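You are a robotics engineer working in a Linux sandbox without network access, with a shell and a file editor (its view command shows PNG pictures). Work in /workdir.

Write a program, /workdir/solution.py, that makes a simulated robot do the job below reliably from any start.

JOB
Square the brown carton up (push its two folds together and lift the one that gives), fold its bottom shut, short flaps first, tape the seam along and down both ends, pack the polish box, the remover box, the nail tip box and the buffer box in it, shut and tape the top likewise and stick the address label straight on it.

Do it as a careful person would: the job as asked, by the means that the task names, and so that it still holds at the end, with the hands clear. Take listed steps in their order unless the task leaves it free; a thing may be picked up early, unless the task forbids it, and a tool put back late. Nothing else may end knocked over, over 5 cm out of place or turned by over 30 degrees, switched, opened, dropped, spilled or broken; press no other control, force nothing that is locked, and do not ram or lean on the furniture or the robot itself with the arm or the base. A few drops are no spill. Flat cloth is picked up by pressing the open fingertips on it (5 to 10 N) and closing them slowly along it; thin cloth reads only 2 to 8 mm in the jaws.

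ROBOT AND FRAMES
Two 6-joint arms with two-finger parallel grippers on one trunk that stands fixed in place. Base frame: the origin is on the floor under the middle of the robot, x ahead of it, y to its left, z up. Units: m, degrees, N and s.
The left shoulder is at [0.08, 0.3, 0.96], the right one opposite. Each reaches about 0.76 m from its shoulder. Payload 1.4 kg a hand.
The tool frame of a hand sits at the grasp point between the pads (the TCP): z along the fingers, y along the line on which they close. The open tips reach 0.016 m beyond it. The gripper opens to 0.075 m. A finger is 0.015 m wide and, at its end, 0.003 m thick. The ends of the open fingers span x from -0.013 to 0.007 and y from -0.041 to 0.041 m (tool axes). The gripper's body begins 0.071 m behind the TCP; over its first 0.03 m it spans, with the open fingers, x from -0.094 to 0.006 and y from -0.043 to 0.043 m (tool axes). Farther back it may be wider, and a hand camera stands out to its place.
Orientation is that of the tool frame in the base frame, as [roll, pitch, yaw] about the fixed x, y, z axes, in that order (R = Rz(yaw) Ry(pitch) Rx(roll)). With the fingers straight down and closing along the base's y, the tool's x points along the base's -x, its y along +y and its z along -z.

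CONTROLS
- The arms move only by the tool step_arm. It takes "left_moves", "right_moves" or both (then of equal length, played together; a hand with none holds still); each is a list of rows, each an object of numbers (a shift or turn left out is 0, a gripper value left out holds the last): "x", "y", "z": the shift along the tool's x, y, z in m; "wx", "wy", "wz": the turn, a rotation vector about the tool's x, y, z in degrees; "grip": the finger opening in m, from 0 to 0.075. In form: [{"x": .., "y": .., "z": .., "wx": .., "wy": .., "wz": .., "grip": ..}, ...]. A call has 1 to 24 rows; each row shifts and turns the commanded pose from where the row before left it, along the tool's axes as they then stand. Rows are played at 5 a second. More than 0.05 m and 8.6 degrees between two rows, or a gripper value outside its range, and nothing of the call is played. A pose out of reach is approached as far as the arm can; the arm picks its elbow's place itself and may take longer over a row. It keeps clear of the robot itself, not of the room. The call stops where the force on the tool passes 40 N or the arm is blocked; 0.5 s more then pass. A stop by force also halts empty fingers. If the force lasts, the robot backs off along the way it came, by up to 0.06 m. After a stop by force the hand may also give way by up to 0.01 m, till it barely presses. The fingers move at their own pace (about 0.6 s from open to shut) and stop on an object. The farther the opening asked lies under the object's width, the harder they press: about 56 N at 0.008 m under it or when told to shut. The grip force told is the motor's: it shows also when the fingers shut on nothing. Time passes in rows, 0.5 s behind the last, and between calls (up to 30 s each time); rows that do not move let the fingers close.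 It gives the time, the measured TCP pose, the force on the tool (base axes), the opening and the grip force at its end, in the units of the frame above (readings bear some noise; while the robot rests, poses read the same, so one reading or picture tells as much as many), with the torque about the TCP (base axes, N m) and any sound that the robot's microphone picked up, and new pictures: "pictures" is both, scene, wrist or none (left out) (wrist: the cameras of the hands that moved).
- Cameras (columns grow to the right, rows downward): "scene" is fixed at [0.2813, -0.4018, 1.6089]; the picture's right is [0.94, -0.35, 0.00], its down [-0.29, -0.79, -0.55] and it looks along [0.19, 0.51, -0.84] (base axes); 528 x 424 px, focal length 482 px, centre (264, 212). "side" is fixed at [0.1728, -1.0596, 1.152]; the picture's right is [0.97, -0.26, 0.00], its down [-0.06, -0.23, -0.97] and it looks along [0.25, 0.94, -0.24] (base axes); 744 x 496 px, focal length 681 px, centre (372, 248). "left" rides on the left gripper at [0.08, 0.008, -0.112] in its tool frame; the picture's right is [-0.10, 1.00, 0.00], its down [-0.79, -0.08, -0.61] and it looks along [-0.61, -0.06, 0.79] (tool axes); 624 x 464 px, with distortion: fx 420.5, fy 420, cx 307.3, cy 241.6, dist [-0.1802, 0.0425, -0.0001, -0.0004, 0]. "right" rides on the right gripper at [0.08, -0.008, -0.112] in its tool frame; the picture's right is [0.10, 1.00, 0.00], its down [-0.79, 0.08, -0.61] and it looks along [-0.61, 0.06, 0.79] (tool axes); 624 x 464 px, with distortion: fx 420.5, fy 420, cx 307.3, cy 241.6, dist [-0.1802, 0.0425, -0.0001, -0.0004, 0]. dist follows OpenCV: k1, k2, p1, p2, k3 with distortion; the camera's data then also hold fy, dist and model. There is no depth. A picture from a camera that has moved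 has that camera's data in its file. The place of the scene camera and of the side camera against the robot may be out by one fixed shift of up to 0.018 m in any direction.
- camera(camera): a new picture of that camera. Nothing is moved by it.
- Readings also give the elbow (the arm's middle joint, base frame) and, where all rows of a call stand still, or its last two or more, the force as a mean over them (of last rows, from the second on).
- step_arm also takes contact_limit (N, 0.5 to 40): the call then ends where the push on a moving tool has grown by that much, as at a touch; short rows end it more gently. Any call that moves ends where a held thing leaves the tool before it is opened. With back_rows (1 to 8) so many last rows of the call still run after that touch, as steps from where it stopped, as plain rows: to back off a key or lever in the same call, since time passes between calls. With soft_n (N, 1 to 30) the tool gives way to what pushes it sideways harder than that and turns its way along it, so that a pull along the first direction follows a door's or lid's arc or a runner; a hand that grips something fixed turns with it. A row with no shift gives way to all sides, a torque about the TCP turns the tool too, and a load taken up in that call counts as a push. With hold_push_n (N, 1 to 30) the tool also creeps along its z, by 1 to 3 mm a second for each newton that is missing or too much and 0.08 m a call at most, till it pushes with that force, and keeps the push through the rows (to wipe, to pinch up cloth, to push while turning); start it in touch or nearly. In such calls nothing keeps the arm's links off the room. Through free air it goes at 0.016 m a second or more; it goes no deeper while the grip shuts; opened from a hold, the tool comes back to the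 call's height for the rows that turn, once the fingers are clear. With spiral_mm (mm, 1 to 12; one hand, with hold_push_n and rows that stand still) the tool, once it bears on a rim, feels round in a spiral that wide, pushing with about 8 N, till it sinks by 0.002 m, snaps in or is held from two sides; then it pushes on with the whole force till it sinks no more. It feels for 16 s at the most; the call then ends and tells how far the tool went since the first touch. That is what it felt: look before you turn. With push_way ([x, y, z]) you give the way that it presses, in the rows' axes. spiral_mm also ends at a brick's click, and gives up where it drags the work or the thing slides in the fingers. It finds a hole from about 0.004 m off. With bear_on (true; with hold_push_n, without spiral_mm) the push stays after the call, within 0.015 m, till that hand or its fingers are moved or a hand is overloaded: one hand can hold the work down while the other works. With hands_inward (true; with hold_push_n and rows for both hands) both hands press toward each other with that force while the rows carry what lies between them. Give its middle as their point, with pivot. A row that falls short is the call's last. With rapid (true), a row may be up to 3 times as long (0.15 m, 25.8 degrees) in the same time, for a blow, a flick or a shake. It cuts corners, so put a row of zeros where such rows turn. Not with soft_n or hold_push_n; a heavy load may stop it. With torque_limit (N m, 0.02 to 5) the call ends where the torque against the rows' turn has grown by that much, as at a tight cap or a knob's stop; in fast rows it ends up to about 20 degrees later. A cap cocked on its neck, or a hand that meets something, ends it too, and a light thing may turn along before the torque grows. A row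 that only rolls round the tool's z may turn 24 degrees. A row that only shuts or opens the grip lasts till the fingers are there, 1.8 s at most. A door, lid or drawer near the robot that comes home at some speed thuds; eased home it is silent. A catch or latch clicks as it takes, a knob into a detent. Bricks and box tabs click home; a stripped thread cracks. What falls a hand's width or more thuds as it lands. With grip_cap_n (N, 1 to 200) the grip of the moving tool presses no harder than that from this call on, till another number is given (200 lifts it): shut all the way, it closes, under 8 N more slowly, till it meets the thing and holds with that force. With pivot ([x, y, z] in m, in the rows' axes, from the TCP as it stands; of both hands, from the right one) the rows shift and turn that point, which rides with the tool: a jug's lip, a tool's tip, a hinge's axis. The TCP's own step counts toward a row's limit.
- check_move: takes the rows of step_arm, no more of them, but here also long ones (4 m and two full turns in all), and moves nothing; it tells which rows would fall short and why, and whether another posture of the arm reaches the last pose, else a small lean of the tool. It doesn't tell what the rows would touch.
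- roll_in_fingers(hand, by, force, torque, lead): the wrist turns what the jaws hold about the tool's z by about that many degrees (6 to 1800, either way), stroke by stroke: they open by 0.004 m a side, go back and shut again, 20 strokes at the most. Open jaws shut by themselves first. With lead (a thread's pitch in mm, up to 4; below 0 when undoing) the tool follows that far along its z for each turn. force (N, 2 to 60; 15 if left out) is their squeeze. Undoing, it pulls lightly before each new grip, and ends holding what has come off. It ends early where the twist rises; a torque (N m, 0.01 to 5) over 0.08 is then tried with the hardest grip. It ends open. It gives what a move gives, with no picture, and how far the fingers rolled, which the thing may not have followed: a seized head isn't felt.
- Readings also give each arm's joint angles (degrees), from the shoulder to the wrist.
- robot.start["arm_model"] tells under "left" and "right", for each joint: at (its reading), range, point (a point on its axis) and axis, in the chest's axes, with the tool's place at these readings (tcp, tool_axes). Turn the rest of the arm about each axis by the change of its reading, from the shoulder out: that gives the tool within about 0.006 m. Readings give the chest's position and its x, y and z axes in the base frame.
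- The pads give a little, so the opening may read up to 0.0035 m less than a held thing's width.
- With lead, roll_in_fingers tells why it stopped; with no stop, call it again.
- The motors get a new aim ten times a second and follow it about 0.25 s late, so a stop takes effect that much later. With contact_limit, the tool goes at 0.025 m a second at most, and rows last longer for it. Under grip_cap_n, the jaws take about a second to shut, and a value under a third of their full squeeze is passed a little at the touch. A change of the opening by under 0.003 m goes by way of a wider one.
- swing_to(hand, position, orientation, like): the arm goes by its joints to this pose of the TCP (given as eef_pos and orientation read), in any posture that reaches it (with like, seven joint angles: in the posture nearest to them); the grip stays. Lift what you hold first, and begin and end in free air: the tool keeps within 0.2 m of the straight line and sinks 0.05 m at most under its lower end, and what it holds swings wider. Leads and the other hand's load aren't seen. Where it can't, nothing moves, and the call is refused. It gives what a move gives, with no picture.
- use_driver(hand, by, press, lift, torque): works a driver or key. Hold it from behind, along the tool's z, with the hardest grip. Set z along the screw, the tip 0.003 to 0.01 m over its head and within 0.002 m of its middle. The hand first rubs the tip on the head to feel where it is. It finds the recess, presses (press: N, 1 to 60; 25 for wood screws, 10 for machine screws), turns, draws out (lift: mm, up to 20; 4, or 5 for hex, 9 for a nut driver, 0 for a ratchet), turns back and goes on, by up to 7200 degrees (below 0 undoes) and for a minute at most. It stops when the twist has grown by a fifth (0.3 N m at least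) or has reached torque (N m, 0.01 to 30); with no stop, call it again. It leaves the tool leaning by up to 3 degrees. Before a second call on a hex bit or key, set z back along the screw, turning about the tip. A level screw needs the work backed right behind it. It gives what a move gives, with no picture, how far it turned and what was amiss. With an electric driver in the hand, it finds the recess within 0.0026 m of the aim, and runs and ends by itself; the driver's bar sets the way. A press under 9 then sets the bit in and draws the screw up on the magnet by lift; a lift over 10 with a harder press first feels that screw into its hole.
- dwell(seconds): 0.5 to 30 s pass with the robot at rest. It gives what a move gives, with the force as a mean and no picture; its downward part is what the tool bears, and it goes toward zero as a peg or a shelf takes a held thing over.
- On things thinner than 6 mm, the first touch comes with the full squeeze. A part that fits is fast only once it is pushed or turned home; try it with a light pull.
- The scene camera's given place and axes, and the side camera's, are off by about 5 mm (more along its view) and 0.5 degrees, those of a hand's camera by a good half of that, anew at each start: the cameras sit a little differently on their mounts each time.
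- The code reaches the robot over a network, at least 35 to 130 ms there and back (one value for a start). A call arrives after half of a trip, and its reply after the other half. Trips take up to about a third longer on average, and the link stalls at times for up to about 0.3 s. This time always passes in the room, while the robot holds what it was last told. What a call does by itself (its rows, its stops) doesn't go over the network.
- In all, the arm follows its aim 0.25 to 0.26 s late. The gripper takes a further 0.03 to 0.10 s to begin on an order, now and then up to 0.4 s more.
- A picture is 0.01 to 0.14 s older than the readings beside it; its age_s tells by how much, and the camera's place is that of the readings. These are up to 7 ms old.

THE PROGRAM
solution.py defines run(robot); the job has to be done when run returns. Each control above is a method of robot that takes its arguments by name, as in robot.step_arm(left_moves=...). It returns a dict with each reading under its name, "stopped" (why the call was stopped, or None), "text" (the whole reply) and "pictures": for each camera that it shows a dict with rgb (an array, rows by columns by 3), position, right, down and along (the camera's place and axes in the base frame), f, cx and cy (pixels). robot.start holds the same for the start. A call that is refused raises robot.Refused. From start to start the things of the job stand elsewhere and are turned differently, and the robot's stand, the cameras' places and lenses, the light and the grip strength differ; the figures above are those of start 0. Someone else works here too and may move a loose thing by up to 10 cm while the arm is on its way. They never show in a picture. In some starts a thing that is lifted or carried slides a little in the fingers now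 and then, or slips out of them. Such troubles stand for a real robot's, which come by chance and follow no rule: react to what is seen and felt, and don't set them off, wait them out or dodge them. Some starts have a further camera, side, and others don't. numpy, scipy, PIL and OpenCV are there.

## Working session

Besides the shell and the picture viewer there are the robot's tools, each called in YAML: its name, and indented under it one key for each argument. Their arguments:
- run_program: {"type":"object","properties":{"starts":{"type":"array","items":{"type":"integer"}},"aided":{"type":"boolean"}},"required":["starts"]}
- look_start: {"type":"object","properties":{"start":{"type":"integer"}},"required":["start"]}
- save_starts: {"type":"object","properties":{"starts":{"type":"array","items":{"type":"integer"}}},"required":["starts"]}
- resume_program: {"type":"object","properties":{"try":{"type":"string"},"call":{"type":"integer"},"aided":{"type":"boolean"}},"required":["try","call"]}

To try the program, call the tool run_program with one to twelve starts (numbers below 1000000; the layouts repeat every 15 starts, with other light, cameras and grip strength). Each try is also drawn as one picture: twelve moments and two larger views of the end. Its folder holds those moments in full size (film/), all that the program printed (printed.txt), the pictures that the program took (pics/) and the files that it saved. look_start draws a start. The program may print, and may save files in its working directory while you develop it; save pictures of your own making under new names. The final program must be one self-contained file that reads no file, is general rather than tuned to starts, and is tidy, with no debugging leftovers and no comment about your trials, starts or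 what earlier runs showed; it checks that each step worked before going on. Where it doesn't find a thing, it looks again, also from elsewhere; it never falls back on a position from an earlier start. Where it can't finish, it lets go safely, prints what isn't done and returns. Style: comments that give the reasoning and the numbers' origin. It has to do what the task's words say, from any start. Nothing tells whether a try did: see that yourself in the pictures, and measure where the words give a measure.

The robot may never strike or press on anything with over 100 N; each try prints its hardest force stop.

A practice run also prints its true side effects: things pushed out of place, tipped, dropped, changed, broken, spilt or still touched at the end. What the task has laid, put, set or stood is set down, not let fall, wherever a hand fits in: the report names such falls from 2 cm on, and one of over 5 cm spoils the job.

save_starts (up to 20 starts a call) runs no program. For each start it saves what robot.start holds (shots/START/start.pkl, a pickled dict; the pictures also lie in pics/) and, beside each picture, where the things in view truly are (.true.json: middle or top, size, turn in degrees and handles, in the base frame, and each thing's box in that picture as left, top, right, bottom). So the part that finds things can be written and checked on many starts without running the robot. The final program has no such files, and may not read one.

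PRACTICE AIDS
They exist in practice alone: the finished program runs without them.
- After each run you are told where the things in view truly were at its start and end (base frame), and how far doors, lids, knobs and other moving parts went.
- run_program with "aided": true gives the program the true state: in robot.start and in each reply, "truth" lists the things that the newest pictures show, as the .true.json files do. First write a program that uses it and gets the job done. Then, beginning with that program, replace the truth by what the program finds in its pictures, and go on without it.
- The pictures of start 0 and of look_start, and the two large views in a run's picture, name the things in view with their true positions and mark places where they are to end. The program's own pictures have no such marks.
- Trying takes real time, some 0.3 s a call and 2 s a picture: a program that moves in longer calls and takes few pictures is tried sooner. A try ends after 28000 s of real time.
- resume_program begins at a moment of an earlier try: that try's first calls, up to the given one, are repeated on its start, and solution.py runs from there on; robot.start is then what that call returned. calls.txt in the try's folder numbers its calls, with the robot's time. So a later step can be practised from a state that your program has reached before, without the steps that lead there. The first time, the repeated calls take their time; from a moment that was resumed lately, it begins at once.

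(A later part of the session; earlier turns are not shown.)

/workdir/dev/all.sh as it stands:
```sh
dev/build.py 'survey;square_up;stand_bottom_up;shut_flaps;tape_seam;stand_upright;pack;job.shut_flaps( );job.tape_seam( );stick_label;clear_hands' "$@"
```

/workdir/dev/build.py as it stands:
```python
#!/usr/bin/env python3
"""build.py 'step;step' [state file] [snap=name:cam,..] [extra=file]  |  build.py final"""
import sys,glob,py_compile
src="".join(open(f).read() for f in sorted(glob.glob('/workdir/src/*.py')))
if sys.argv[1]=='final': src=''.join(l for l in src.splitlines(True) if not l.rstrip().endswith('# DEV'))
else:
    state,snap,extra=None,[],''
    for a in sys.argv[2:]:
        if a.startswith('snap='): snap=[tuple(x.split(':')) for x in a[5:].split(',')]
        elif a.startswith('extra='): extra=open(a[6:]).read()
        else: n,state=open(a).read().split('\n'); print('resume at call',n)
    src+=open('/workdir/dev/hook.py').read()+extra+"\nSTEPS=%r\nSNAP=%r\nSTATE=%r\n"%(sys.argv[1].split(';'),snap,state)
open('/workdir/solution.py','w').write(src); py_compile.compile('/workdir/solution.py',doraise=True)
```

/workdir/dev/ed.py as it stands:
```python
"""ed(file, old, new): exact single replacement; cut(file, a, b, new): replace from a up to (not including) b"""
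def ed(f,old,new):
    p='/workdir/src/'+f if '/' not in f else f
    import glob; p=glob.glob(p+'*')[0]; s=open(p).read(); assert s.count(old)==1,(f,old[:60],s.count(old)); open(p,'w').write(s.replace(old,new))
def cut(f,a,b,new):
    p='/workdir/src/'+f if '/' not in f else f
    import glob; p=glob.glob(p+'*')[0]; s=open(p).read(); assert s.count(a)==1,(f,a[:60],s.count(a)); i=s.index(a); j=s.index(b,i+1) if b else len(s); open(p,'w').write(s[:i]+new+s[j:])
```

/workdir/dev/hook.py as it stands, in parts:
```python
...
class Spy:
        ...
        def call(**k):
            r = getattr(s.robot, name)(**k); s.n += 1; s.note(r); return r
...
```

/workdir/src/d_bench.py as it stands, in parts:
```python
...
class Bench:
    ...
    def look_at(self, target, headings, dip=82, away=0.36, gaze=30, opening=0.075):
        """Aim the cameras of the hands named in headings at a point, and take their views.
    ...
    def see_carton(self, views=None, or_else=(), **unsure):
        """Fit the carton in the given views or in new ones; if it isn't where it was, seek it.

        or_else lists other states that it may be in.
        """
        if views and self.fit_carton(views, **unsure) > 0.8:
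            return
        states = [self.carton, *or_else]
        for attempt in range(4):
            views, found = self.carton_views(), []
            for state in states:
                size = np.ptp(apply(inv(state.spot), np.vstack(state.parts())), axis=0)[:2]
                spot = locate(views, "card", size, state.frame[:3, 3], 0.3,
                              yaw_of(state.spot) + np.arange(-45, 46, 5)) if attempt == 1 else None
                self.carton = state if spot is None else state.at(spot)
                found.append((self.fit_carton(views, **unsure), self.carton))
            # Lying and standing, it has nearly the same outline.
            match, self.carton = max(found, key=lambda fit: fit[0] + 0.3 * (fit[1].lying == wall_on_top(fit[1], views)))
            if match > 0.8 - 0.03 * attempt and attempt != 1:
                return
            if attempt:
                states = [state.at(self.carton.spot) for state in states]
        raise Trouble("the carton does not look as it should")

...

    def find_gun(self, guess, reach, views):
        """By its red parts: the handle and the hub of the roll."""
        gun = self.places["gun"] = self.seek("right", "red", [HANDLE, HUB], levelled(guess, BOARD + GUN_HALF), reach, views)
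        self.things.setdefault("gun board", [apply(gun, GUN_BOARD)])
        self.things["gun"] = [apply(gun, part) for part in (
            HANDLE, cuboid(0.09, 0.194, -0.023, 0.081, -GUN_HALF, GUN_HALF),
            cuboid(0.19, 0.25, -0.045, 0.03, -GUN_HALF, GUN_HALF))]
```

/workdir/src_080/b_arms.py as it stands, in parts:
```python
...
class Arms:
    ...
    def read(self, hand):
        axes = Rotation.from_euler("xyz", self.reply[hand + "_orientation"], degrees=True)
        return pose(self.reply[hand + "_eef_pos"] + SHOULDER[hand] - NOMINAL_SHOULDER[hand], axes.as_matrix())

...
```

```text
start 49: the program ran to its end; ended at 71 s after 43 calls; force stops 0; side effects: none; picture: runs/081_start49/film.png
truly, at the start (base frame, m): brown carton middle [0.455, -0.071, 0.742], turned -72.0 degrees; polish box middle [0.424, 0.329, 0.763], turned -77.0 degrees; brown carton inside top [0.415, -0.084, 0.818], turned -72.0 degrees; remover box middle [0.505, 0.347, 0.765], turned -77.0 degrees; nail tip box middle [0.451, 0.209, 0.757], turned -77.0 degrees; buffer box middle [0.532, 0.227, 0.759], turned -77.0 degrees; address label middle [0.629, 0.297, 0.821], turned -77.0 degrees; brown carton left bottom flap middle [0.367, -0.068, 0.748], turned to 0.0 degrees (shut 90.0, open 0.0); brown carton front bottom flap middle [0.372, -0.098, 0.742], turned to 0.0 degrees (shut 90.0, open 0.0); brown carton left wall middle [0.445, -0.043, 0.748], turned to 2.0 degrees (shut 90.0, open 0.0); brown carton back bottom flap middle [0.418, -0.241, 0.751], turned to 0.0 degrees (shut 90.0, open 0.0); brown carton right bottom flap middle [0.431, -0.268, 0.744], turned to -0.0 degrees (shut 90.0, open 0.0); brown carton back wall middle [0.501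, -0.214, 0.751], turned to 178.0 degrees (shut 90.0, open 0.0); brown carton left top flap middle [0.524, -0.018, 0.748], turned to 0.0 degrees (shut 90.0, open 0.0); brown carton front top flap middle [0.537, -0.045, 0.742], turned to 0.0 degrees (shut 90.0, open 0.0); brown carton right wall middle [0.51, -0.243, 0.744], turned to 2.0 degrees (shut 90.0, open 0.0)
truly, at the end (base frame, m): polish box middle [0.424, 0.329, 0.763], turned -77.0 degrees; brown carton inside top [0.415, -0.084, 0.818], turned -72.0 degrees; remover box middle [0.505, 0.347, 0.765], turned -77.0 degrees; nail tip box middle [0.451, 0.209, 0.757], turned -77.0 degrees; buffer box middle [0.532, 0.227, 0.759], turned -77.0 degrees; address label middle [0.629, 0.297, 0.821], turned -77.0 degrees; green work board middle [0.558, 0.302, 0.743], turned -77.0 degrees; label feeder middle [0.666, 0.306, 0.783], turned -77.0 degrees; brown carton left top flap middle [0.524, -0.018, 0.748], turned to 0.0 degrees (shut 90.0, open 0.0); brown carton left wall middle [0.445, -0.043, 0.748], turned to 2.0 degrees (shut 90.0, open 0.0); brown carton front top flap middle [0.537, -0.045, 0.742], turned to 0.0 degrees (shut 90.0, open 0.0); brown carton left bottom flap middle [0.367, -0.068, 0.748], turned to 0.0 degrees (shut 90.0, open 0.0); brown carton back bottom flap middle [0.418, -0.241, 0.751], turned to 0.0 degrees (shut 90.0, open 0.0); red tape gun middle [0.492, -0.44, 0.775], turned -1.0 degrees; brown carton right bottom flap middle [0.431, -0.268, 0.744], turned to -0.0 degrees (shut 90.0, open 0.0); brown carton front bottom flap middle [0.372, -0.098, 0.742], turned to 0.0 degrees (shut 90.0, open 0.0)
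truly, parts that move: brown carton left bottom flap turns from 90 (shut) to 0 (open) degrees: 0 at the start, 0 to 0 on the way, 0 at the end; brown carton front bottom flap turns from 90 (shut) to 0 (open) degrees: 0 at the start, 0 to 0 on the way, 0 at the end; brown carton left wall turns from 90 (shut) to 0 (open) degrees: 2 at the start, 2 to 2 on the way, 2 at the end; brown carton back bottom flap turns from 90 (shut) to 0 (open) degrees: 0 at the start, 0 to 0 on the way, 0 at the end; brown carton right bottom flap turns from 90 (shut) to 0 (open) degrees: -0 at the start, -0 to -0 on the way, -0 at the end; brown carton back wall turns from 90 (shut) to 0 (open) degrees: 178 at the start, 178 to 178 on the way, 178 at the end; brown carton left top flap turns from 90 (shut) to 0 (open) degrees: 0 at the start, 0 to 0 on the way, 0 at the end; brown carton front top flap turns from 90 (shut) to 0 (open) degrees: 0 at the start, 0 to 0 on the way, 0 at the end
FAILED survey TypeError("Bench.find_gun() missing 1 required positional argument: 'views'")
C[ 0.478 -0.143  0.746] y18 p0 r0 w2 bB0 fB0 lB0 rB-0 fT0 lT0

start 50: the program ran to its end; ended at 73 s after 41 calls; force stops 0; side effects: none; picture: runs/081_start50/film.png
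truly, at the start (base frame, m): brown carton middle [0.482, -0.076, 0.742], turned -98.0 degrees; polish box middle [0.369, 0.24, 0.763], turned -91.0 degrees; brown carton inside top [0.44, -0.07, 0.818], turned -98.0 degrees; remover box middle [0.452, 0.239, 0.765], turned -91.0 degrees; nail tip box middle [0.366, 0.117, 0.757], turned -91.0 degrees; buffer box middle [0.449, 0.116, 0.759], turned -91.0 degrees; address label middle [0.56, 0.162, 0.821], turned -91.0 degrees; brown carton back bottom flap middle [0.375, -0.212, 0.751], turned to 0.0 degrees (shut 90.0, open 0.0); brown carton front bottom flap middle [0.396, -0.064, 0.742], turned to 0.0 degrees (shut 90.0, open 0.0); brown carton left bottom flap middle [0.405, -0.034, 0.748], turned to 0.0 degrees (shut 90.0, open 0.0); brown carton right bottom flap middle [0.374, -0.242, 0.744], turned to -0.0 degrees (shut 90.0, open 0.0); brown carton back wall middle [0.46, -0.224, 0.751], turned to 178.0 degrees (shut 90.0, open 0.0); brown carton left wall middle [0.486, -0.046, 0.748], turned to 2.0 degrees (shut 90.0, open 0.0); brown carton right wall middle [0.456, -0.254, 0.744], turned to 2.0 degrees (shut 90.0, open 0.0); brown carton back top flap middle [0.545, -0.237, 0.751], turned to 0.0 degrees (shut 90.0, open 0.0); brown carton front top flap middle [0.567, -0.089, 0.742], turned to 0.0 degrees (shut 90.0, open 0.0)
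truly, at the end (base frame, m): brown carton middle [0.482, -0.076, 0.742], turned -98.0 degrees; polish box middle [0.369, 0.24, 0.763], turned -91.0 degrees; brown carton inside top [0.44, -0.07, 0.818], turned -98.0 degrees; remover box middle [0.452, 0.239, 0.765], turned -91.0 degrees; nail tip box middle [0.366, 0.117, 0.757], turned -91.0 degrees; buffer box middle [0.449, 0.116, 0.759], turned -91.0 degrees; address label middle [0.56, 0.162, 0.821], turned -91.0 degrees; green work board middle [0.493, 0.183, 0.743], turned -91.0 degrees; brown carton left bottom flap middle [0.405, -0.034, 0.748], turned to 0.0 degrees (shut 90.0, open 0.0); brown carton front bottom flap middle [0.396, -0.064, 0.742], turned to 0.0 degrees (shut 90.0, open 0.0); brown carton left wall middle [0.486, -0.046, 0.748], turned to 2.0 degrees (shut 90.0, open 0.0); label feeder middle [0.598, 0.161, 0.783], turned -91.0 degrees; brown carton left top flap middle [0.568, -0.058, 0.748], turned to 0.0 degrees (shut 90.0, open 0.0); brown carton front top flap middle [0.567, -0.089, 0.742], turned to 0.0 degrees (shut 90.0, open 0.0); red tape gun middle [0.471, -0.458, 0.775], turned -3.0 degrees; brown carton right bottom flap middle [0.374, -0.242, 0.744], turned to -0.0 degrees (shut 90.0, open 0.0)
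truly, parts that move: brown carton back bottom flap turns from 90 (shut) to 0 (open) degrees: 0 at the start, 0 to 0 on the way, 0 at the end; brown carton front bottom flap turns from 90 (shut) to 0 (open) degrees: 0 at the start, 0 to 0 on the way, 0 at the end; brown carton left bottom flap turns from 90 (shut) to 0 (open) degrees: 0 at the start, 0 to 0 on the way, 0 at the end; brown carton right bottom flap turns from 90 (shut) to 0 (open) degrees: -0 at the start, -0 to -0 on the way, -0 at the end; brown carton back wall turns from 90 (shut) to 0 (open) degrees: 178 at the start, 178 to 178 on the way, 178 at the end; brown carton left wall turns from 90 (shut) to 0 (open) degrees: 2 at the start, 2 to 2 on the way, 2 at the end; brown carton right wall turns from 90 (shut) to 0 (open) degrees: 2 at the start, 2 to 2 on the way, 2 at the end; brown carton back top flap turns from 90 (shut) to 0 (open) degrees: 0 at the start, 0 to 0 on the way, 0 at the end
FAILED survey TypeError("Bench.find_gun() missing 1 required positional argument: 'views'")
C[ 0.471 -0.151  0.745] y-8 p0 r1 w2 fB0 lB0 rB-0 fT0 lT0

start 52: the program ran to its end; ended at 79 s after 47 calls; force stops 0; side effects: none; picture: runs/081_start52/film.png
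truly, at the start (base frame, m): brown carton middle [0.502, -0.121, 0.742], turned -67.0 degrees; polish box middle [0.523, 0.099, 0.763], turned 9.0 degrees; brown carton inside top [0.464, -0.137, 0.818], turned -67.0 degrees; remover box middle [0.51, 0.181, 0.765], turned 9.0 degrees; nail tip box middle [0.645, 0.119, 0.757], turned 9.0 degrees; buffer box middle [0.632, 0.201, 0.759], turned 9.0 degrees; address label middle [0.567, 0.302, 0.821], turned 9.0 degrees; brown carton left bottom flap middle [0.415, -0.125, 0.748], turned to 0.0 degrees (shut 90.0, open 0.0); brown carton front bottom flap middle [0.423, -0.154, 0.742], turned to 0.0 degrees (shut 90.0, open 0.0); brown carton left wall middle [0.491, -0.093, 0.748], turned to 2.0 degrees (shut 90.0, open 0.0); brown carton back bottom flap middle [0.481, -0.292, 0.751], turned to 0.0 degrees (shut 90.0, open 0.0); brown carton right bottom flap middle [0.496, -0.319, 0.744], turned to -0.0 degrees (shut 90.0, open 0.0); brown carton left top flap middle [0.567, -0.061, 0.748], turned to 0.0 degrees (shut 90.0, open 0.0); brown carton back wall middle [0.561, -0.259, 0.751], turned to 178.0 degrees (shut 90.0, open 0.0); brown carton front top flap middle [0.582, -0.087, 0.742], turned to 0.0 degrees (shut 90.0, open 0.0); brown carton right wall middle [0.572, -0.287, 0.744], turned to 2.0 degrees (shut 90.0, open 0.0)
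truly, at the end (base frame, m): brown carton middle [0.502, -0.121, 0.742], turned -67.0 degrees; polish box middle [0.523, 0.099, 0.763], turned 9.0 degrees; brown carton inside top [0.464, -0.137, 0.818], turned -67.0 degrees; remover box middle [0.51, 0.181, 0.765], turned 9.0 degrees; nail tip box middle [0.645, 0.119, 0.757], turned 9.0 degrees; buffer box middle [0.632, 0.201, 0.759], turned 9.0 degrees; address label middle [0.567, 0.302, 0.821], turned 9.0 degrees; green work board middle [0.558, 0.232, 0.743], turned 9.0 degrees; label feeder middle [0.561, 0.339, 0.783], turned 9.0 degrees; brown carton left wall middle [0.491, -0.093, 0.748], turned to 2.0 degrees (shut 90.0, open 0.0); brown carton left top flap middle [0.567, -0.061, 0.748], turned to 0.0 degrees (shut 90.0, open 0.0); brown carton back bottom flap middle [0.481, -0.292, 0.751], turned to 0.0 degrees (shut 90.0, open 0.0); brown carton left bottom flap middle [0.415, -0.125, 0.748], turned to 0.0 degrees (shut 90.0, open 0.0); brown carton right bottom flap middle [0.496, -0.319, 0.744], turned to -0.0 degrees (shut 90.0, open 0.0); brown carton front top flap middle [0.582, -0.087, 0.742], turned to 0.0 degrees (shut 90.0, open 0.0); brown carton front bottom flap middle [0.423, -0.154, 0.742], turned to 0.0 degrees (shut 90.0, open 0.0)
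truly, parts that move: brown carton left bottom flap turns from 90 (shut) to 0 (open) degrees: 0 at the start, 0 to 0 on the way, 0 at the end; brown carton front bottom flap turns from 90 (shut) to 0 (open) degrees: 0 at the start, 0 to 0 on the way, 0 at the end; brown carton left wall turns from 90 (shut) to 0 (open) degrees: 2 at the start, 2 to 2 on the way, 2 at the end; brown carton back bottom flap turns from 90 (shut) to 0 (open) degrees: 0 at the start, 0 to 0 on the way, 0 at the end; brown carton right bottom flap turns from 90 (shut) to 0 (open) degrees: -0 at the start, -0 to -0 on the way, -0 at the end; brown carton left top flap turns from 90 (shut) to 0 (open) degrees: 0 at the start, 0 to 0 on the way, 0 at the end; brown carton back wall turns from 90 (shut) to 0 (open) degrees: 178 at the start, 178 to 178 on the way, 178 at the end; brown carton front top flap turns from 90 (shut) to 0 (open) degrees: 0 at the start, 0 to 0 on the way, 0 at the end
FAILED survey TypeError("Bench.find_gun() missing 1 required positional argument: 'views'")
C[ 0.532 -0.19   0.746] y23 p0 r0 w2 bB0 fB0 lB0 rB-0 fT0 lT0

start 53: the program ran to its end; ended at 78 s after 42 calls; force stops 0; side effects: none; picture: runs/081_start53/film.png
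truly, at the start (base frame, m): brown carton middle [0.408, -0.027, 0.742], turned -79.0 degrees; polish box middle [0.51, 0.195, 0.763], turned 72.0 degrees; brown carton inside top [0.367, -0.035, 0.818], turned -79.0 degrees; remover box middle [0.431, 0.22, 0.765], turned 72.0 degrees; nail tip box middle [0.548, 0.312, 0.757], turned 72.0 degrees; buffer box middle [0.469, 0.338, 0.759], turned 72.0 degrees; address label middle [0.349, 0.326, 0.821], turned 72.0 degrees; label feeder middle [0.313, 0.337, 0.783], turned 72.0 degrees; brown carton left bottom flap middle [0.321, -0.014, 0.748], turned to 0.0 degrees (shut 90.0, open 0.0); brown carton front bottom flap middle [0.323, -0.044, 0.742], turned to 0.0 degrees (shut 90.0, open 0.0); green work board middle [0.408, 0.286, 0.743], turned 72.0 degrees; brown carton left wall middle [0.402, 0.002, 0.748], turned to 2.0 degrees (shut 90.0, open 0.0); brown carton back bottom flap middle [0.352, -0.191, 0.751], turned to 0.0 degrees (shut 90.0, open 0.0); brown carton right bottom flap middle [0.362, -0.22, 0.744], turned to -0.0 degrees (shut 90.0, open 0.0); brown carton back wall middle [0.437, -0.174, 0.751], turned to 178.0 degrees (shut 90.0, open 0.0); brown carton left top flap middle [0.483, 0.018, 0.748], turned to 0.0 degrees (shut 90.0, open 0.0)
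truly, at the end (base frame, m): brown carton middle [0.408, -0.027, 0.742], turned -79.0 degrees; polish box middle [0.51, 0.195, 0.763], turned 72.0 degrees; brown carton inside top [0.367, -0.035, 0.818], turned -79.0 degrees; remover box middle [0.431, 0.22, 0.765], turned 72.0 degrees; nail tip box middle [0.548, 0.312, 0.757], turned 72.0 degrees; buffer box middle [0.469, 0.338, 0.759], turned 72.0 degrees; address label middle [0.349, 0.326, 0.821], turned 72.0 degrees; label feeder middle [0.313, 0.337, 0.783], turned 72.0 degrees; green work board middle [0.408, 0.286, 0.743], turned 72.0 degrees; brown carton left bottom flap middle [0.321, -0.014, 0.748], turned to 0.0 degrees (shut 90.0, open 0.0); brown carton left wall middle [0.402, 0.002, 0.748], turned to 2.0 degrees (shut 90.0, open 0.0); red tape gun middle [0.375, -0.427, 0.775], turned 8.0 degrees; brown carton left top flap middle [0.483, 0.018, 0.748], turned to 0.0 degrees (shut 90.0, open 0.0); brown carton front bottom flap middle [0.323, -0.044, 0.742], turned to 0.0 degrees (shut 90.0, open 0.0); brown carton front top flap middle [0.493, -0.01, 0.742], turned to 0.0 degrees (shut 90.0, open 0.0); brown work board middle [0.392, -0.43, 0.743], turned -82.0 degrees
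truly, parts that move: brown carton left bottom flap turns from 90 (shut) to 0 (open) degrees: 0 at the start, 0 to 0 on the way, 0 at the end; brown carton front bottom flap turns from 90 (shut) to 0 (open) degrees: 0 at the start, 0 to 0 on the way, 0 at the end; brown carton left wall turns from 90 (shut) to 0 (open) degrees: 2 at the start, 2 to 2 on the way, 2 at the end; brown carton back bottom flap turns from 90 (shut) to 0 (open) degrees: 0 at the start, 0 to 0 on the way, 0 at the end; brown carton right bottom flap turns from 90 (shut) to 0 (open) degrees: -0 at the start, -0 to -0 on the way, -0 at the end; brown carton back wall turns from 90 (shut) to 0 (open) degrees: 178 at the start, 178 to 178 on the way, 178 at the end; brown carton left top flap turns from 90 (shut) to 0 (open) degrees: 0 at the start, 0 to 0 on the way, 0 at the end; brown carton right wall turns from 90 (shut) to 0 (open) degrees: 2 at the start, 2 to 2 on the way, 2 at the end
FAILED survey TypeError("Bench.find_gun() missing 1 required positional argument: 'views'")
C[ 0.422 -0.101  0.736] y11 p0 r7 w2 fB0 lB0 fT0 lT0

start 55: the program ran to its end; ended at 73 s after 43 calls; force stops 0; side effects: none; picture: runs/081_start55/film.png
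truly, at the start (base frame, m): brown carton middle [0.526, 0.018, 0.742], turned -107.0 degrees; polish box middle [0.396, 0.402, 0.763], turned -91.0 degrees; brown carton inside top [0.485, 0.03, 0.818], turned -107.0 degrees; remover box middle [0.479, 0.4, 0.765], turned -91.0 degrees; nail tip box middle [0.394, 0.279, 0.757], turned -91.0 degrees; buffer box middle [0.477, 0.277, 0.759], turned -91.0 degrees; address label middle [0.588, 0.324, 0.821], turned -91.0 degrees; brown carton back bottom flap middle [0.398, -0.099, 0.751], turned to 0.0 degrees (shut 90.0, open 0.0); brown carton front bottom flap middle [0.443, 0.044, 0.742], turned to 0.0 degrees (shut 90.0, open 0.0); brown carton right bottom flap middle [0.393, -0.129, 0.744], turned to -0.0 degrees (shut 90.0, open 0.0); brown carton left bottom flap middle [0.456, 0.071, 0.748], turned to 0.0 degrees (shut 90.0, open 0.0); green work board middle [0.52, 0.345, 0.743], turned -91.0 degrees; brown carton back wall middle [0.481, -0.125, 0.751], turned to 178.0 degrees (shut 90.0, open 0.0); brown carton right wall middle [0.472, -0.154, 0.744], turned to 2.0 degrees (shut 90.0, open 0.0); brown carton left wall middle [0.535, 0.047, 0.748], turned to 2.0 degrees (shut 90.0, open 0.0); label feeder middle [0.626, 0.323, 0.783], turned -91.0 degrees
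truly, at the end (base frame, m): brown carton middle [0.526, 0.018, 0.742], turned -107.0 degrees; polish box middle [0.396, 0.402, 0.763], turned -91.0 degrees; brown carton inside top [0.485, 0.03, 0.818], turned -107.0 degrees; remover box middle [0.479, 0.4, 0.765], turned -91.0 degrees; nail tip box middle [0.394, 0.279, 0.757], turned -91.0 degrees; buffer box middle [0.477, 0.277, 0.759], turned -91.0 degrees; address label middle [0.588, 0.324, 0.821], turned -91.0 degrees; green work board middle [0.52, 0.345, 0.743], turned -91.0 degrees; label feeder middle [0.626, 0.323, 0.783], turned -91.0 degrees; brown carton left bottom flap middle [0.456, 0.071, 0.748], turned to 0.0 degrees (shut 90.0, open 0.0); brown carton front bottom flap middle [0.443, 0.044, 0.742], turned to 0.0 degrees (shut 90.0, open 0.0); brown carton left wall middle [0.535, 0.047, 0.748], turned to 2.0 degrees (shut 90.0, open 0.0); red tape gun middle [0.478, -0.418, 0.775], turned -8.0 degrees; brown work board middle [0.494, -0.425, 0.743], turned -98.0 degrees; brown carton left top flap middle [0.613, 0.022, 0.748], turned to 0.0 degrees (shut 90.0, open 0.0); brown carton front top flap middle [0.608, -0.008, 0.742], turned to 0.0 degrees (shut 90.0, open 0.0)
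truly, parts that move: brown carton back bottom flap turns from 90 (shut) to 0 (open) degrees: 0 at the start, 0 to 0 on the way, 0 at the end; brown carton front bottom flap turns from 90 (shut) to 0 (open) degrees: 0 at the start, 0 to 0 on the way, 0 at the end; brown carton right bottom flap turns from 90 (shut) to 0 (open) degrees: -0 at the start, -0 to -0 on the way, -0 at the end; brown carton left bottom flap turns from 90 (shut) to 0 (open) degrees: 0 at the start, 0 to 0 on the way, 0 at the end; brown carton back wall turns from 90 (shut) to 0 (open) degrees: 178 at the start, 178 to 178 on the way, 178 at the end; brown carton right wall turns from 90 (shut) to 0 (open) degrees: 2 at the start, 2 to 2 on the way, 2 at the end; brown carton left wall turns from 90 (shut) to 0 (open) degrees: 2 at the start, 2 to 2 on the way, 2 at the end; brown carton back top flap turns from 90 (shut) to 0 (open) degrees: 0 at the start, 0 to 0 on the way, 0 at the end
FAILED survey TypeError("Bench.find_gun() missing 1 required positional argument: 'views'")
C[ 0.503 -0.054  0.736] y-17 p-0 r6 w2 fB0 lB0 fT0 lT0

start 56: the program ran to its end; ended at 77 s after 42 calls; force stops 0; side effects: none; picture: runs/081_start56/film.png
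truly, at the start (base frame, m): brown carton middle [0.425, -0.09, 0.742], turned -90.0 degrees; polish box middle [0.626, 0.177, 0.763], turned 88.0 degrees; brown carton inside top [0.382, -0.09, 0.818], turned -90.0 degrees; remover box middle [0.543, 0.179, 0.765], turned 89.0 degrees; nail tip box middle [0.629, 0.3, 0.757], turned 89.0 degrees; buffer box middle [0.546, 0.302, 0.759], turned 88.0 degrees; address label middle [0.435, 0.257, 0.821], turned 89.0 degrees; label feeder middle [0.397, 0.258, 0.783], turned 88.0 degrees; brown carton left bottom flap middle [0.342, -0.06, 0.748], turned to 0.0 degrees (shut 90.0, open 0.0); brown carton front bottom flap middle [0.338, -0.09, 0.742], turned to 0.0 degrees (shut 90.0, open 0.0); brown carton left wall middle [0.425, -0.06, 0.748], turned to 2.0 degrees (shut 90.0, open 0.0); brown carton back bottom flap middle [0.338, -0.24, 0.751], turned to 0.0 degrees (shut 90.0, open 0.0); green work board middle [0.502, 0.235, 0.743], turned 88.0 degrees; brown carton right bottom flap middle [0.342, -0.27, 0.744], turned to -0.0 degrees (shut 90.0, open 0.0); brown carton back wall middle [0.425, -0.24, 0.751], turned to 178.0 degrees (shut 90.0, open 0.0); brown carton left top flap middle [0.507, -0.06, 0.748], turned to 0.0 degrees (shut 90.0, open 0.0)
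truly, at the end (base frame, m): brown carton middle [0.425, -0.09, 0.742], turned -90.0 degrees; polish box middle [0.626, 0.177, 0.763], turned 88.0 degrees; brown carton inside top [0.382, -0.09, 0.818], turned -90.0 degrees; remover box middle [0.543, 0.179, 0.765], turned 89.0 degrees; nail tip box middle [0.629, 0.3, 0.757], turned 89.0 degrees; buffer box middle [0.546, 0.302, 0.759], turned 88.0 degrees; address label middle [0.435, 0.257, 0.821], turned 89.0 degrees; label feeder middle [0.397, 0.258, 0.783], turned 88.0 degrees; green work board middle [0.502, 0.235, 0.743], turned 88.0 degrees; brown carton left bottom flap middle [0.342, -0.06, 0.748], turned to 0.0 degrees (shut 90.0, open 0.0); brown carton left wall middle [0.425, -0.06, 0.748], turned to 2.0 degrees (shut 90.0, open 0.0); brown carton left top flap middle [0.507, -0.06, 0.748], turned to 0.0 degrees (shut 90.0, open 0.0); brown carton front bottom flap middle [0.338, -0.09, 0.742], turned to 0.0 degrees (shut 90.0, open 0.0); red tape gun middle [0.433, -0.455, 0.775], turned 0.0 degrees; brown carton right bottom flap middle [0.342, -0.27, 0.744], turned to -0.0 degrees (shut 90.0, open 0.0); brown carton back bottom flap middle [0.338, -0.24, 0.751], turned to 0.0 degrees (shut 90.0, open 0.0)
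truly, parts that move: brown carton left bottom flap turns from 90 (shut) to 0 (open) degrees: 0 at the start, 0 to 0 on the way, 0 at the end; brown carton front bottom flap turns from 90 (shut) to 0 (open) degrees: 0 at the start, 0 to 0 on the way, 0 at the end; brown carton left wall turns from 90 (shut) to 0 (open) degrees: 2 at the start, 2 to 2 on the way, 2 at the end; brown carton back bottom flap turns from 90 (shut) to 0 (open) degrees: 0 at the start, 0 to 0 on the way, 0 at the end; brown carton right bottom flap turns from 90 (shut) to 0 (open) degrees: -0 at the start, -0 to -0 on the way, -0 at the end; brown carton back wall turns from 90 (shut) to 0 (open) degrees: 178 at the start, 178 to 178 on the way, 178 at the end; brown carton left top flap turns from 90 (shut) to 0 (open) degrees: 0 at the start, 0 to 0 on the way, 0 at the end; brown carton right wall turns from 90 (shut) to 0 (open) degrees: 2 at the start, 2 to 2 on the way, 2 at the end
FAILED survey TypeError("Bench.find_gun() missing 1 required positional argument: 'views'")
C[ 0.424 -0.166  0.746] y-0 p-0 r0 w2 bB0 fB0 lB0 rB-0 lT0

start 57: the program ran to its end; ended at 74 s after 41 calls; force stops 0; side effects: none; picture: runs/081_start57/film.png
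truly, at the start (base frame, m): brown carton middle [0.471, -0.102, 0.742], turned -112.0 degrees; polish box middle [0.333, 0.25, 0.763], turned -94.0 degrees; brown carton inside top [0.432, -0.087, 0.818], turned -112.0 degrees; remover box middle [0.416, 0.244, 0.765], turned -94.0 degrees; nail tip box middle [0.324, 0.128, 0.757], turned -94.0 degrees; buffer box middle [0.407, 0.122, 0.759], turned -94.0 degrees; address label middle [0.52, 0.162, 0.821], turned -94.0 degrees; brown carton front bottom flap middle [0.391, -0.07, 0.742], turned to 0.0 degrees (shut 90.0, open 0.0); brown carton left bottom flap middle [0.405, -0.044, 0.748], turned to 0.0 degrees (shut 90.0, open 0.0); brown carton back bottom flap middle [0.335, -0.21, 0.751], turned to 0.0 degrees (shut 90.0, open 0.0); brown carton right bottom flap middle [0.328, -0.239, 0.744], turned to -0.0 degrees (shut 90.0, open 0.0); brown carton left wall middle [0.482, -0.074, 0.748], turned to 2.0 degrees (shut 90.0, open 0.0); brown carton back wall middle [0.416, -0.242, 0.751], turned to 178.0 degrees (shut 90.0, open 0.0); brown carton right wall middle [0.404, -0.27, 0.744], turned to 2.0 degrees (shut 90.0, open 0.0); green work board middle [0.454, 0.186, 0.743], turned -94.0 degrees; brown carton left top flap middle [0.559, -0.105, 0.748], turned to 0.0 degrees (shut 90.0, open 0.0)
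truly, at the end (base frame, m): brown carton middle [0.471, -0.102, 0.742], turned -112.0 degrees; polish box middle [0.333, 0.25, 0.763], turned -94.0 degrees; brown carton inside top [0.432, -0.087, 0.818], turned -112.0 degrees; remover box middle [0.416, 0.244, 0.765], turned -94.0 degrees; nail tip box middle [0.324, 0.128, 0.757], turned -94.0 degrees; buffer box middle [0.407, 0.122, 0.759], turned -94.0 degrees; address label middle [0.52, 0.162, 0.821], turned -94.0 degrees; green work board middle [0.454, 0.186, 0.743], turned -94.0 degrees; brown carton left bottom flap middle [0.405, -0.044, 0.748], turned to 0.0 degrees (shut 90.0, open 0.0); label feeder middle [0.558, 0.159, 0.783], turned -94.0 degrees; brown carton front bottom flap middle [0.391, -0.07, 0.742], turned to 0.0 degrees (shut 90.0, open 0.0); brown carton left wall middle [0.482, -0.074, 0.748], turned to 2.0 degrees (shut 90.0, open 0.0); red tape gun middle [0.425, -0.476, 0.775], turned -1.0 degrees; brown carton right wall middle [0.404, -0.27, 0.744], turned to 2.0 degrees (shut 90.0, open 0.0); brown carton back wall middle [0.416, -0.242, 0.751], turned to 178.0 degrees (shut 90.0, open 0.0); brown carton right bottom flap middle [0.328, -0.239, 0.744], turned to -0.0 degrees (shut 90.0, open 0.0)
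truly, parts that move: brown carton front bottom flap turns from 90 (shut) to 0 (open) degrees: 0 at the start, 0 to 0 on the way, 0 at the end; brown carton left bottom flap turns from 90 (shut) to 0 (open) degrees: 0 at the start, 0 to 0 on the way, 0 at the end; brown carton back bottom flap turns from 90 (shut) to 0 (open) degrees: 0 at the start, 0 to 0 on the way, 0 at the end; brown carton right bottom flap turns from 90 (shut) to 0 (open) degrees: -0 at the start, -0 to -0 on the way, -0 at the end; brown carton left wall turns from 90 (shut) to 0 (open) degrees: 2 at the start, 2 to 2 on the way, 2 at the end; brown carton back wall turns from 90 (shut) to 0 (open) degrees: 178 at the start, 178 to 178 on the way, 178 at the end; brown carton right wall turns from 90 (shut) to 0 (open) degrees: 2 at the start, 2 to 2 on the way, 2 at the end; brown carton left top flap turns from 90 (shut) to 0 (open) degrees: 0 at the start, 0 to 0 on the way, 0 at the end
FAILED survey TypeError("Bench.find_gun() missing 1 required positional argument: 'views'")
C[ 0.443 -0.172  0.746] y-22 p-1 r1 w2 fB0 lB0 rB-0

start 58: the program ran to its end; ended at 73 s after 41 calls; force stops 0; side effects: none; picture: runs/081_start58/film.png
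truly, at the start (base frame, m): brown carton middle [0.424, -0.13, 0.742], turned -104.0 degrees; polish box middle [0.322, 0.22, 0.763], turned -88.0 degrees; brown carton inside top [0.383, -0.12, 0.819], turned -104.0 degrees; remover box middle [0.405, 0.223, 0.765], turned -88.0 degrees; nail tip box middle [0.326, 0.097, 0.757], turned -88.0 degrees; buffer box middle [0.409, 0.1, 0.759], turned -88.0 degrees; address label middle [0.518, 0.152, 0.821], turned -88.0 degrees; brown carton back bottom flap middle [0.304, -0.254, 0.751], turned to 0.0 degrees (shut 90.0, open 0.0); brown carton front bottom flap middle [0.341, -0.109, 0.742], turned to 0.1 degrees (shut 90.0, open 0.0); brown carton back wall middle [0.388, -0.275, 0.751], turned to 178.0 degrees (shut 90.0, open 0.0); brown carton left bottom flap middle [0.352, -0.081, 0.748], turned to 0.0 degrees (shut 90.0, open 0.0); brown carton left wall middle [0.432, -0.101, 0.748], turned to 2.0 degrees (shut 90.0, open 0.0); brown carton right bottom flap middle [0.3, -0.284, 0.744], turned to -0.0 degrees (shut 90.0, open 0.0); brown carton right wall middle [0.38, -0.305, 0.745], turned to 2.0 degrees (shut 90.0, open 0.0); green work board middle [0.449, 0.169, 0.743], turned -88.0 degrees; brown carton back top flap middle [0.471, -0.296, 0.751], turned to -0.0 degrees (shut 90.0, open 0.0)
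truly, at the end (base frame, m): brown carton middle [0.424, -0.13, 0.742], turned -104.0 degrees; polish box middle [0.322, 0.22, 0.763], turned -88.0 degrees; brown carton inside top [0.383, -0.12, 0.819], turned -104.0 degrees; remover box middle [0.405, 0.223, 0.765], turned -88.0 degrees; nail tip box middle [0.326, 0.097, 0.757], turned -88.0 degrees; buffer box middle [0.409, 0.1, 0.759], turned -88.0 degrees; address label middle [0.518, 0.152, 0.821], turned -88.0 degrees; green work board middle [0.449, 0.169, 0.743], turned -88.0 degrees; brown carton left bottom flap middle [0.352, -0.081, 0.748], turned to 0.0 degrees (shut 90.0, open 0.0); label feeder middle [0.556, 0.153, 0.783], turned -88.0 degrees; brown carton front bottom flap middle [0.341, -0.109, 0.742], turned to 0.1 degrees (shut 90.0, open 0.0); brown carton left wall middle [0.432, -0.101, 0.748], turned to 2.0 degrees (shut 90.0, open 0.0); brown carton left top flap middle [0.512, -0.121, 0.748], turned to 0.0 degrees (shut 90.0, open 0.0); brown carton back wall middle [0.388, -0.275, 0.751], turned to 178.0 degrees (shut 90.0, open 0.0); brown carton right wall middle [0.38, -0.305, 0.745], turned to 2.0 degrees (shut 90.0, open 0.0); red tape gun middle [0.428, -0.478, 0.775], turned 3.0 degrees
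truly, parts that move: brown carton back bottom flap turns from 90 (shut) to 0 (open) degrees: 0 at the start, 0 to 0 on the way, 0 at the end; brown carton front bottom flap turns from 90 (shut) to 0 (open) degrees: 0.1 at the start, 0.1 to 0.1 on the way, 0.1 at the end; brown carton back wall turns from 90 (shut) to 0 (open) degrees: 178 at the start, 178 to 178 on the way, 178 at the end; brown carton left bottom flap turns from 90 (shut) to 0 (open) degrees: 0 at the start, 0 to 0 on the way, 0 at the end; brown carton left wall turns from 90 (shut) to 0 (open) degrees: 2 at the start, 2 to 2 on the way, 2 at the end; brown carton right bottom flap turns from 90 (shut) to 0 (open) degrees: -0 at the start, -0 to -0 on the way, -0 at the end; brown carton right wall turns from 90 (shut) to 0 (open) degrees: 2 at the start, 2 to 2 on the way, 2 at the end; brown carton back top flap turns from 90 (shut) to 0 (open) degrees: -0 at the start, -0 to -0 on the way, -0 at the end
FAILED survey TypeError("Bench.find_gun() missing 1 required positional argument: 'views'")
C[ 0.406 -0.203  0.747] y-14 p-1 r0 w2 fB0 lB0 lT0

start 59: the program ran to its end; ended at 71 s after 41 calls; force stops 0; side effects: none; picture: runs/081_start59/film.png
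truly, at the start (base frame, m): polish box middle [0.437, 0.236, 0.763], turned -16.0 degrees; brown carton inside top [0.469, -0.005, 0.818], turned -106.0 degrees; remover box middle [0.46, 0.316, 0.765], turned -16.0 degrees; nail tip box middle [0.556, 0.202, 0.757], turned -16.0 degrees; buffer box middle [0.579, 0.282, 0.759], turned -16.0 degrees; address label middle [0.563, 0.401, 0.821], turned -16.0 degrees; brown carton back bottom flap middle [0.385, -0.137, 0.751], turned to 0.0 degrees (shut 90.0, open 0.0); brown carton right bottom flap middle [0.38, -0.167, 0.744], turned to -0.0 degrees (shut 90.0, open 0.0); brown carton front bottom flap middle [0.426, 0.007, 0.742], turned to 0.0 degrees (shut 90.0, open 0.0); brown carton left bottom flap middle [0.438, 0.035, 0.748], turned to 0.0 degrees (shut 90.0, open 0.0); brown carton back wall middle [0.468, -0.161, 0.751], turned to 178.0 degrees (shut 90.0, open 0.0); green work board middle [0.525, 0.341, 0.743], turned -16.0 degrees; brown carton right wall middle [0.459, -0.19, 0.744], turned to 2.0 degrees (shut 90.0, open 0.0); brown carton left wall middle [0.518, 0.012, 0.748], turned to 2.0 degrees (shut 90.0, open 0.0); label feeder middle [0.573, 0.438, 0.783], turned -16.0 degrees; brown carton back top flap middle [0.551, -0.185, 0.751], turned to 0.0 degrees (shut 90.0, open 0.0)
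truly, at the end (base frame, m): brown carton middle [0.509, -0.017, 0.742], turned -106.0 degrees; polish box middle [0.437, 0.236, 0.763], turned -16.0 degrees; brown carton inside top [0.469, -0.005, 0.818], turned -106.0 degrees; remover box middle [0.46, 0.316, 0.765], turned -16.0 degrees; nail tip box middle [0.556, 0.202, 0.757], turned -16.0 degrees; buffer box middle [0.579, 0.282, 0.759], turned -16.0 degrees; address label middle [0.563, 0.401, 0.821], turned -16.0 degrees; green work board middle [0.525, 0.341, 0.743], turned -16.0 degrees; label feeder middle [0.573, 0.438, 0.783], turned -16.0 degrees; brown carton left bottom flap middle [0.438, 0.035, 0.748], turned to 0.0 degrees (shut 90.0, open 0.0); brown carton front bottom flap middle [0.426, 0.007, 0.742], turned to 0.0 degrees (shut 90.0, open 0.0); red tape gun middle [0.494, -0.374, 0.775], turned -1.0 degrees; brown carton left wall middle [0.518, 0.012, 0.748], turned to 2.0 degrees (shut 90.0, open 0.0); brown work board middle [0.51, -0.38, 0.743], turned -91.0 degrees; brown carton right bottom flap middle [0.38, -0.167, 0.744], turned to -0.0 degrees (shut 90.0, open 0.0); brown carton right wall middle [0.459, -0.19, 0.744], turned to 2.0 degrees (shut 90.0, open 0.0)
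truly, parts that move: brown carton back bottom flap turns from 90 (shut) to 0 (open) degrees: 0 at the start, 0 to 0 on the way, 0 at the end; brown carton right bottom flap turns from 90 (shut) to 0 (open) degrees: -0 at the start, -0 to -0 on the way, -0 at the end; brown carton front bottom flap turns from 90 (shut) to 0 (open) degrees: 0 at the start, 0 to 0 on the way, 0 at the end; brown carton left bottom flap turns from 90 (shut) to 0 (open) degrees: 0 at the start, 0 to 0 on the way, 0 at the end; brown carton back wall turns from 90 (shut) to 0 (open) degrees: 178 at the start, 178 to 178 on the way, 178 at the end; brown carton right wall turns from 90 (shut) to 0 (open) degrees: 2 at the start, 2 to 2 on the way, 2 at the end; brown carton left wall turns from 90 (shut) to 0 (open) degrees: 2 at the start, 2 to 2 on the way, 2 at the end; brown carton back top flap turns from 90 (shut) to 0 (open) degrees: 0 at the start, 0 to 0 on the way, 0 at the end
FAILED survey TypeError("Bench.find_gun() missing 1 required positional argument: 'views'")
C[ 0.489 -0.089  0.745] y-16 p-0 r1 w2 fB0 lB0 rB-0
```

```bash
cd /workdir; cat > dev/lint.py <<'E'
"""arity, undefined names, unused definitions"""
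import ast,glob,builtins,symtable,collections,re
src="".join(open(f).read() for f in sorted(glob.glob('/workdir/src/*.py')))
src="\n".join(l for l in src.split("\n") if not l.rstrip().endswith("# DEV"))
tree=ast.parse(src); defs=collections.defaultdict(list)
for c in ast.walk(tree):
    for f in getattr(c,'body',[]) if isinstance(getattr(c,'body',None),list) else []:
        if isinstance(f,ast.FunctionDef):
            meth=isinstance(c,ast.ClassDef); static=any(getattr(d,'id','')=='staticmethod' for d in f.decorator_list)
            defs[(c.name,False) if f.name=='__init__' else (f.name,meth)].append((f.args,meth and not static))
def fits(call,a,bound):
    names=[x.arg for x in a.args][bound:]; need=names[:len(names)-len(a.defaults)]
    star=any(isinstance(x,ast.Starred) for x in call.args); n=sum(not isinstance(x,ast.Starred) for x in call.args)
    kws=[k.arg for k in call.keywords]
    if n>len(names) and not a.vararg: return False
    if any(k and k not in names+[x.arg for x in a.kwonlyargs] for k in kws) and not a.kwarg: return False
    return star or None in kws or all(x in kws for x in need[n:])
attrs={n.attr for n in ast.walk(tree) if isinstance(n,ast.Attribute) and isinstance(n.ctx,ast.Store)}|{k for k,m in defs if m}
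for n in ast.walk(tree):
    if isinstance(n,ast.Attribute) and ast.unparse(n.value) in('self','arms','self.arms','job','self.eyes','eyes','self.carton','view') and n.attr not in attrs: print('LINT attr',n.lineno,ast.unparse(n))
    if isinstance(n,ast.Call):
        key=(n.func.id,False) if isinstance(n.func,ast.Name) else (n.func.attr,True) if isinstance(n.func,ast.Attribute) and ast.unparse(n.func.value) not in('np','cv2','re','math') else None
        if key in defs and not any(fits(n,*d) for d in defs[key]): print('LINT arity',n.lineno,ast.unparse(n)[:100])
top=symtable.symtable(src,'s','exec'); glob_={s.get_name() for s in top.get_symbols() if s.is_assigned() or s.is_imported() or s.is_namespace()}
def walk(t):
    for s in t.get_symbols():
        if s.is_global() and s.is_referenced() and s.get_name() not in glob_ and not hasattr(builtins,s.get_name()): print('LINT undefined',t.get_name(),s.get_name())
    for c in t.get_children(): walk(c)
walk(top)
for name in {k for k,_ in defs}|glob_:
    if len(re.findall(r'\b%s\b'%name,src))<2 and name!='run': print('LINT unused',name)
E
python3 dev/lint.py; cat > /tmp/e3.py <<'E'
exec(open('/workdir/dev/ed.py').read())
ed('d_','''            if attempt:
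                views = self.look_at(near''','''            if attempt or not views:
                views = self.look_at(near''')
ed('d_','def find_gun(self, guess, reach, views):','def find_gun(self, guess, reach, views=()):')
E
python3 /tmp/e3.py; echo 'import os; os.system("python3 /workdir/dev/lint.py")' >> dev/build.py; echo ---; dev/all.sh
```

```text
LINT arity 1077 self.find_gun(shifted(spot, (-0.05, -0.3, 0)), 0.3)
---
```

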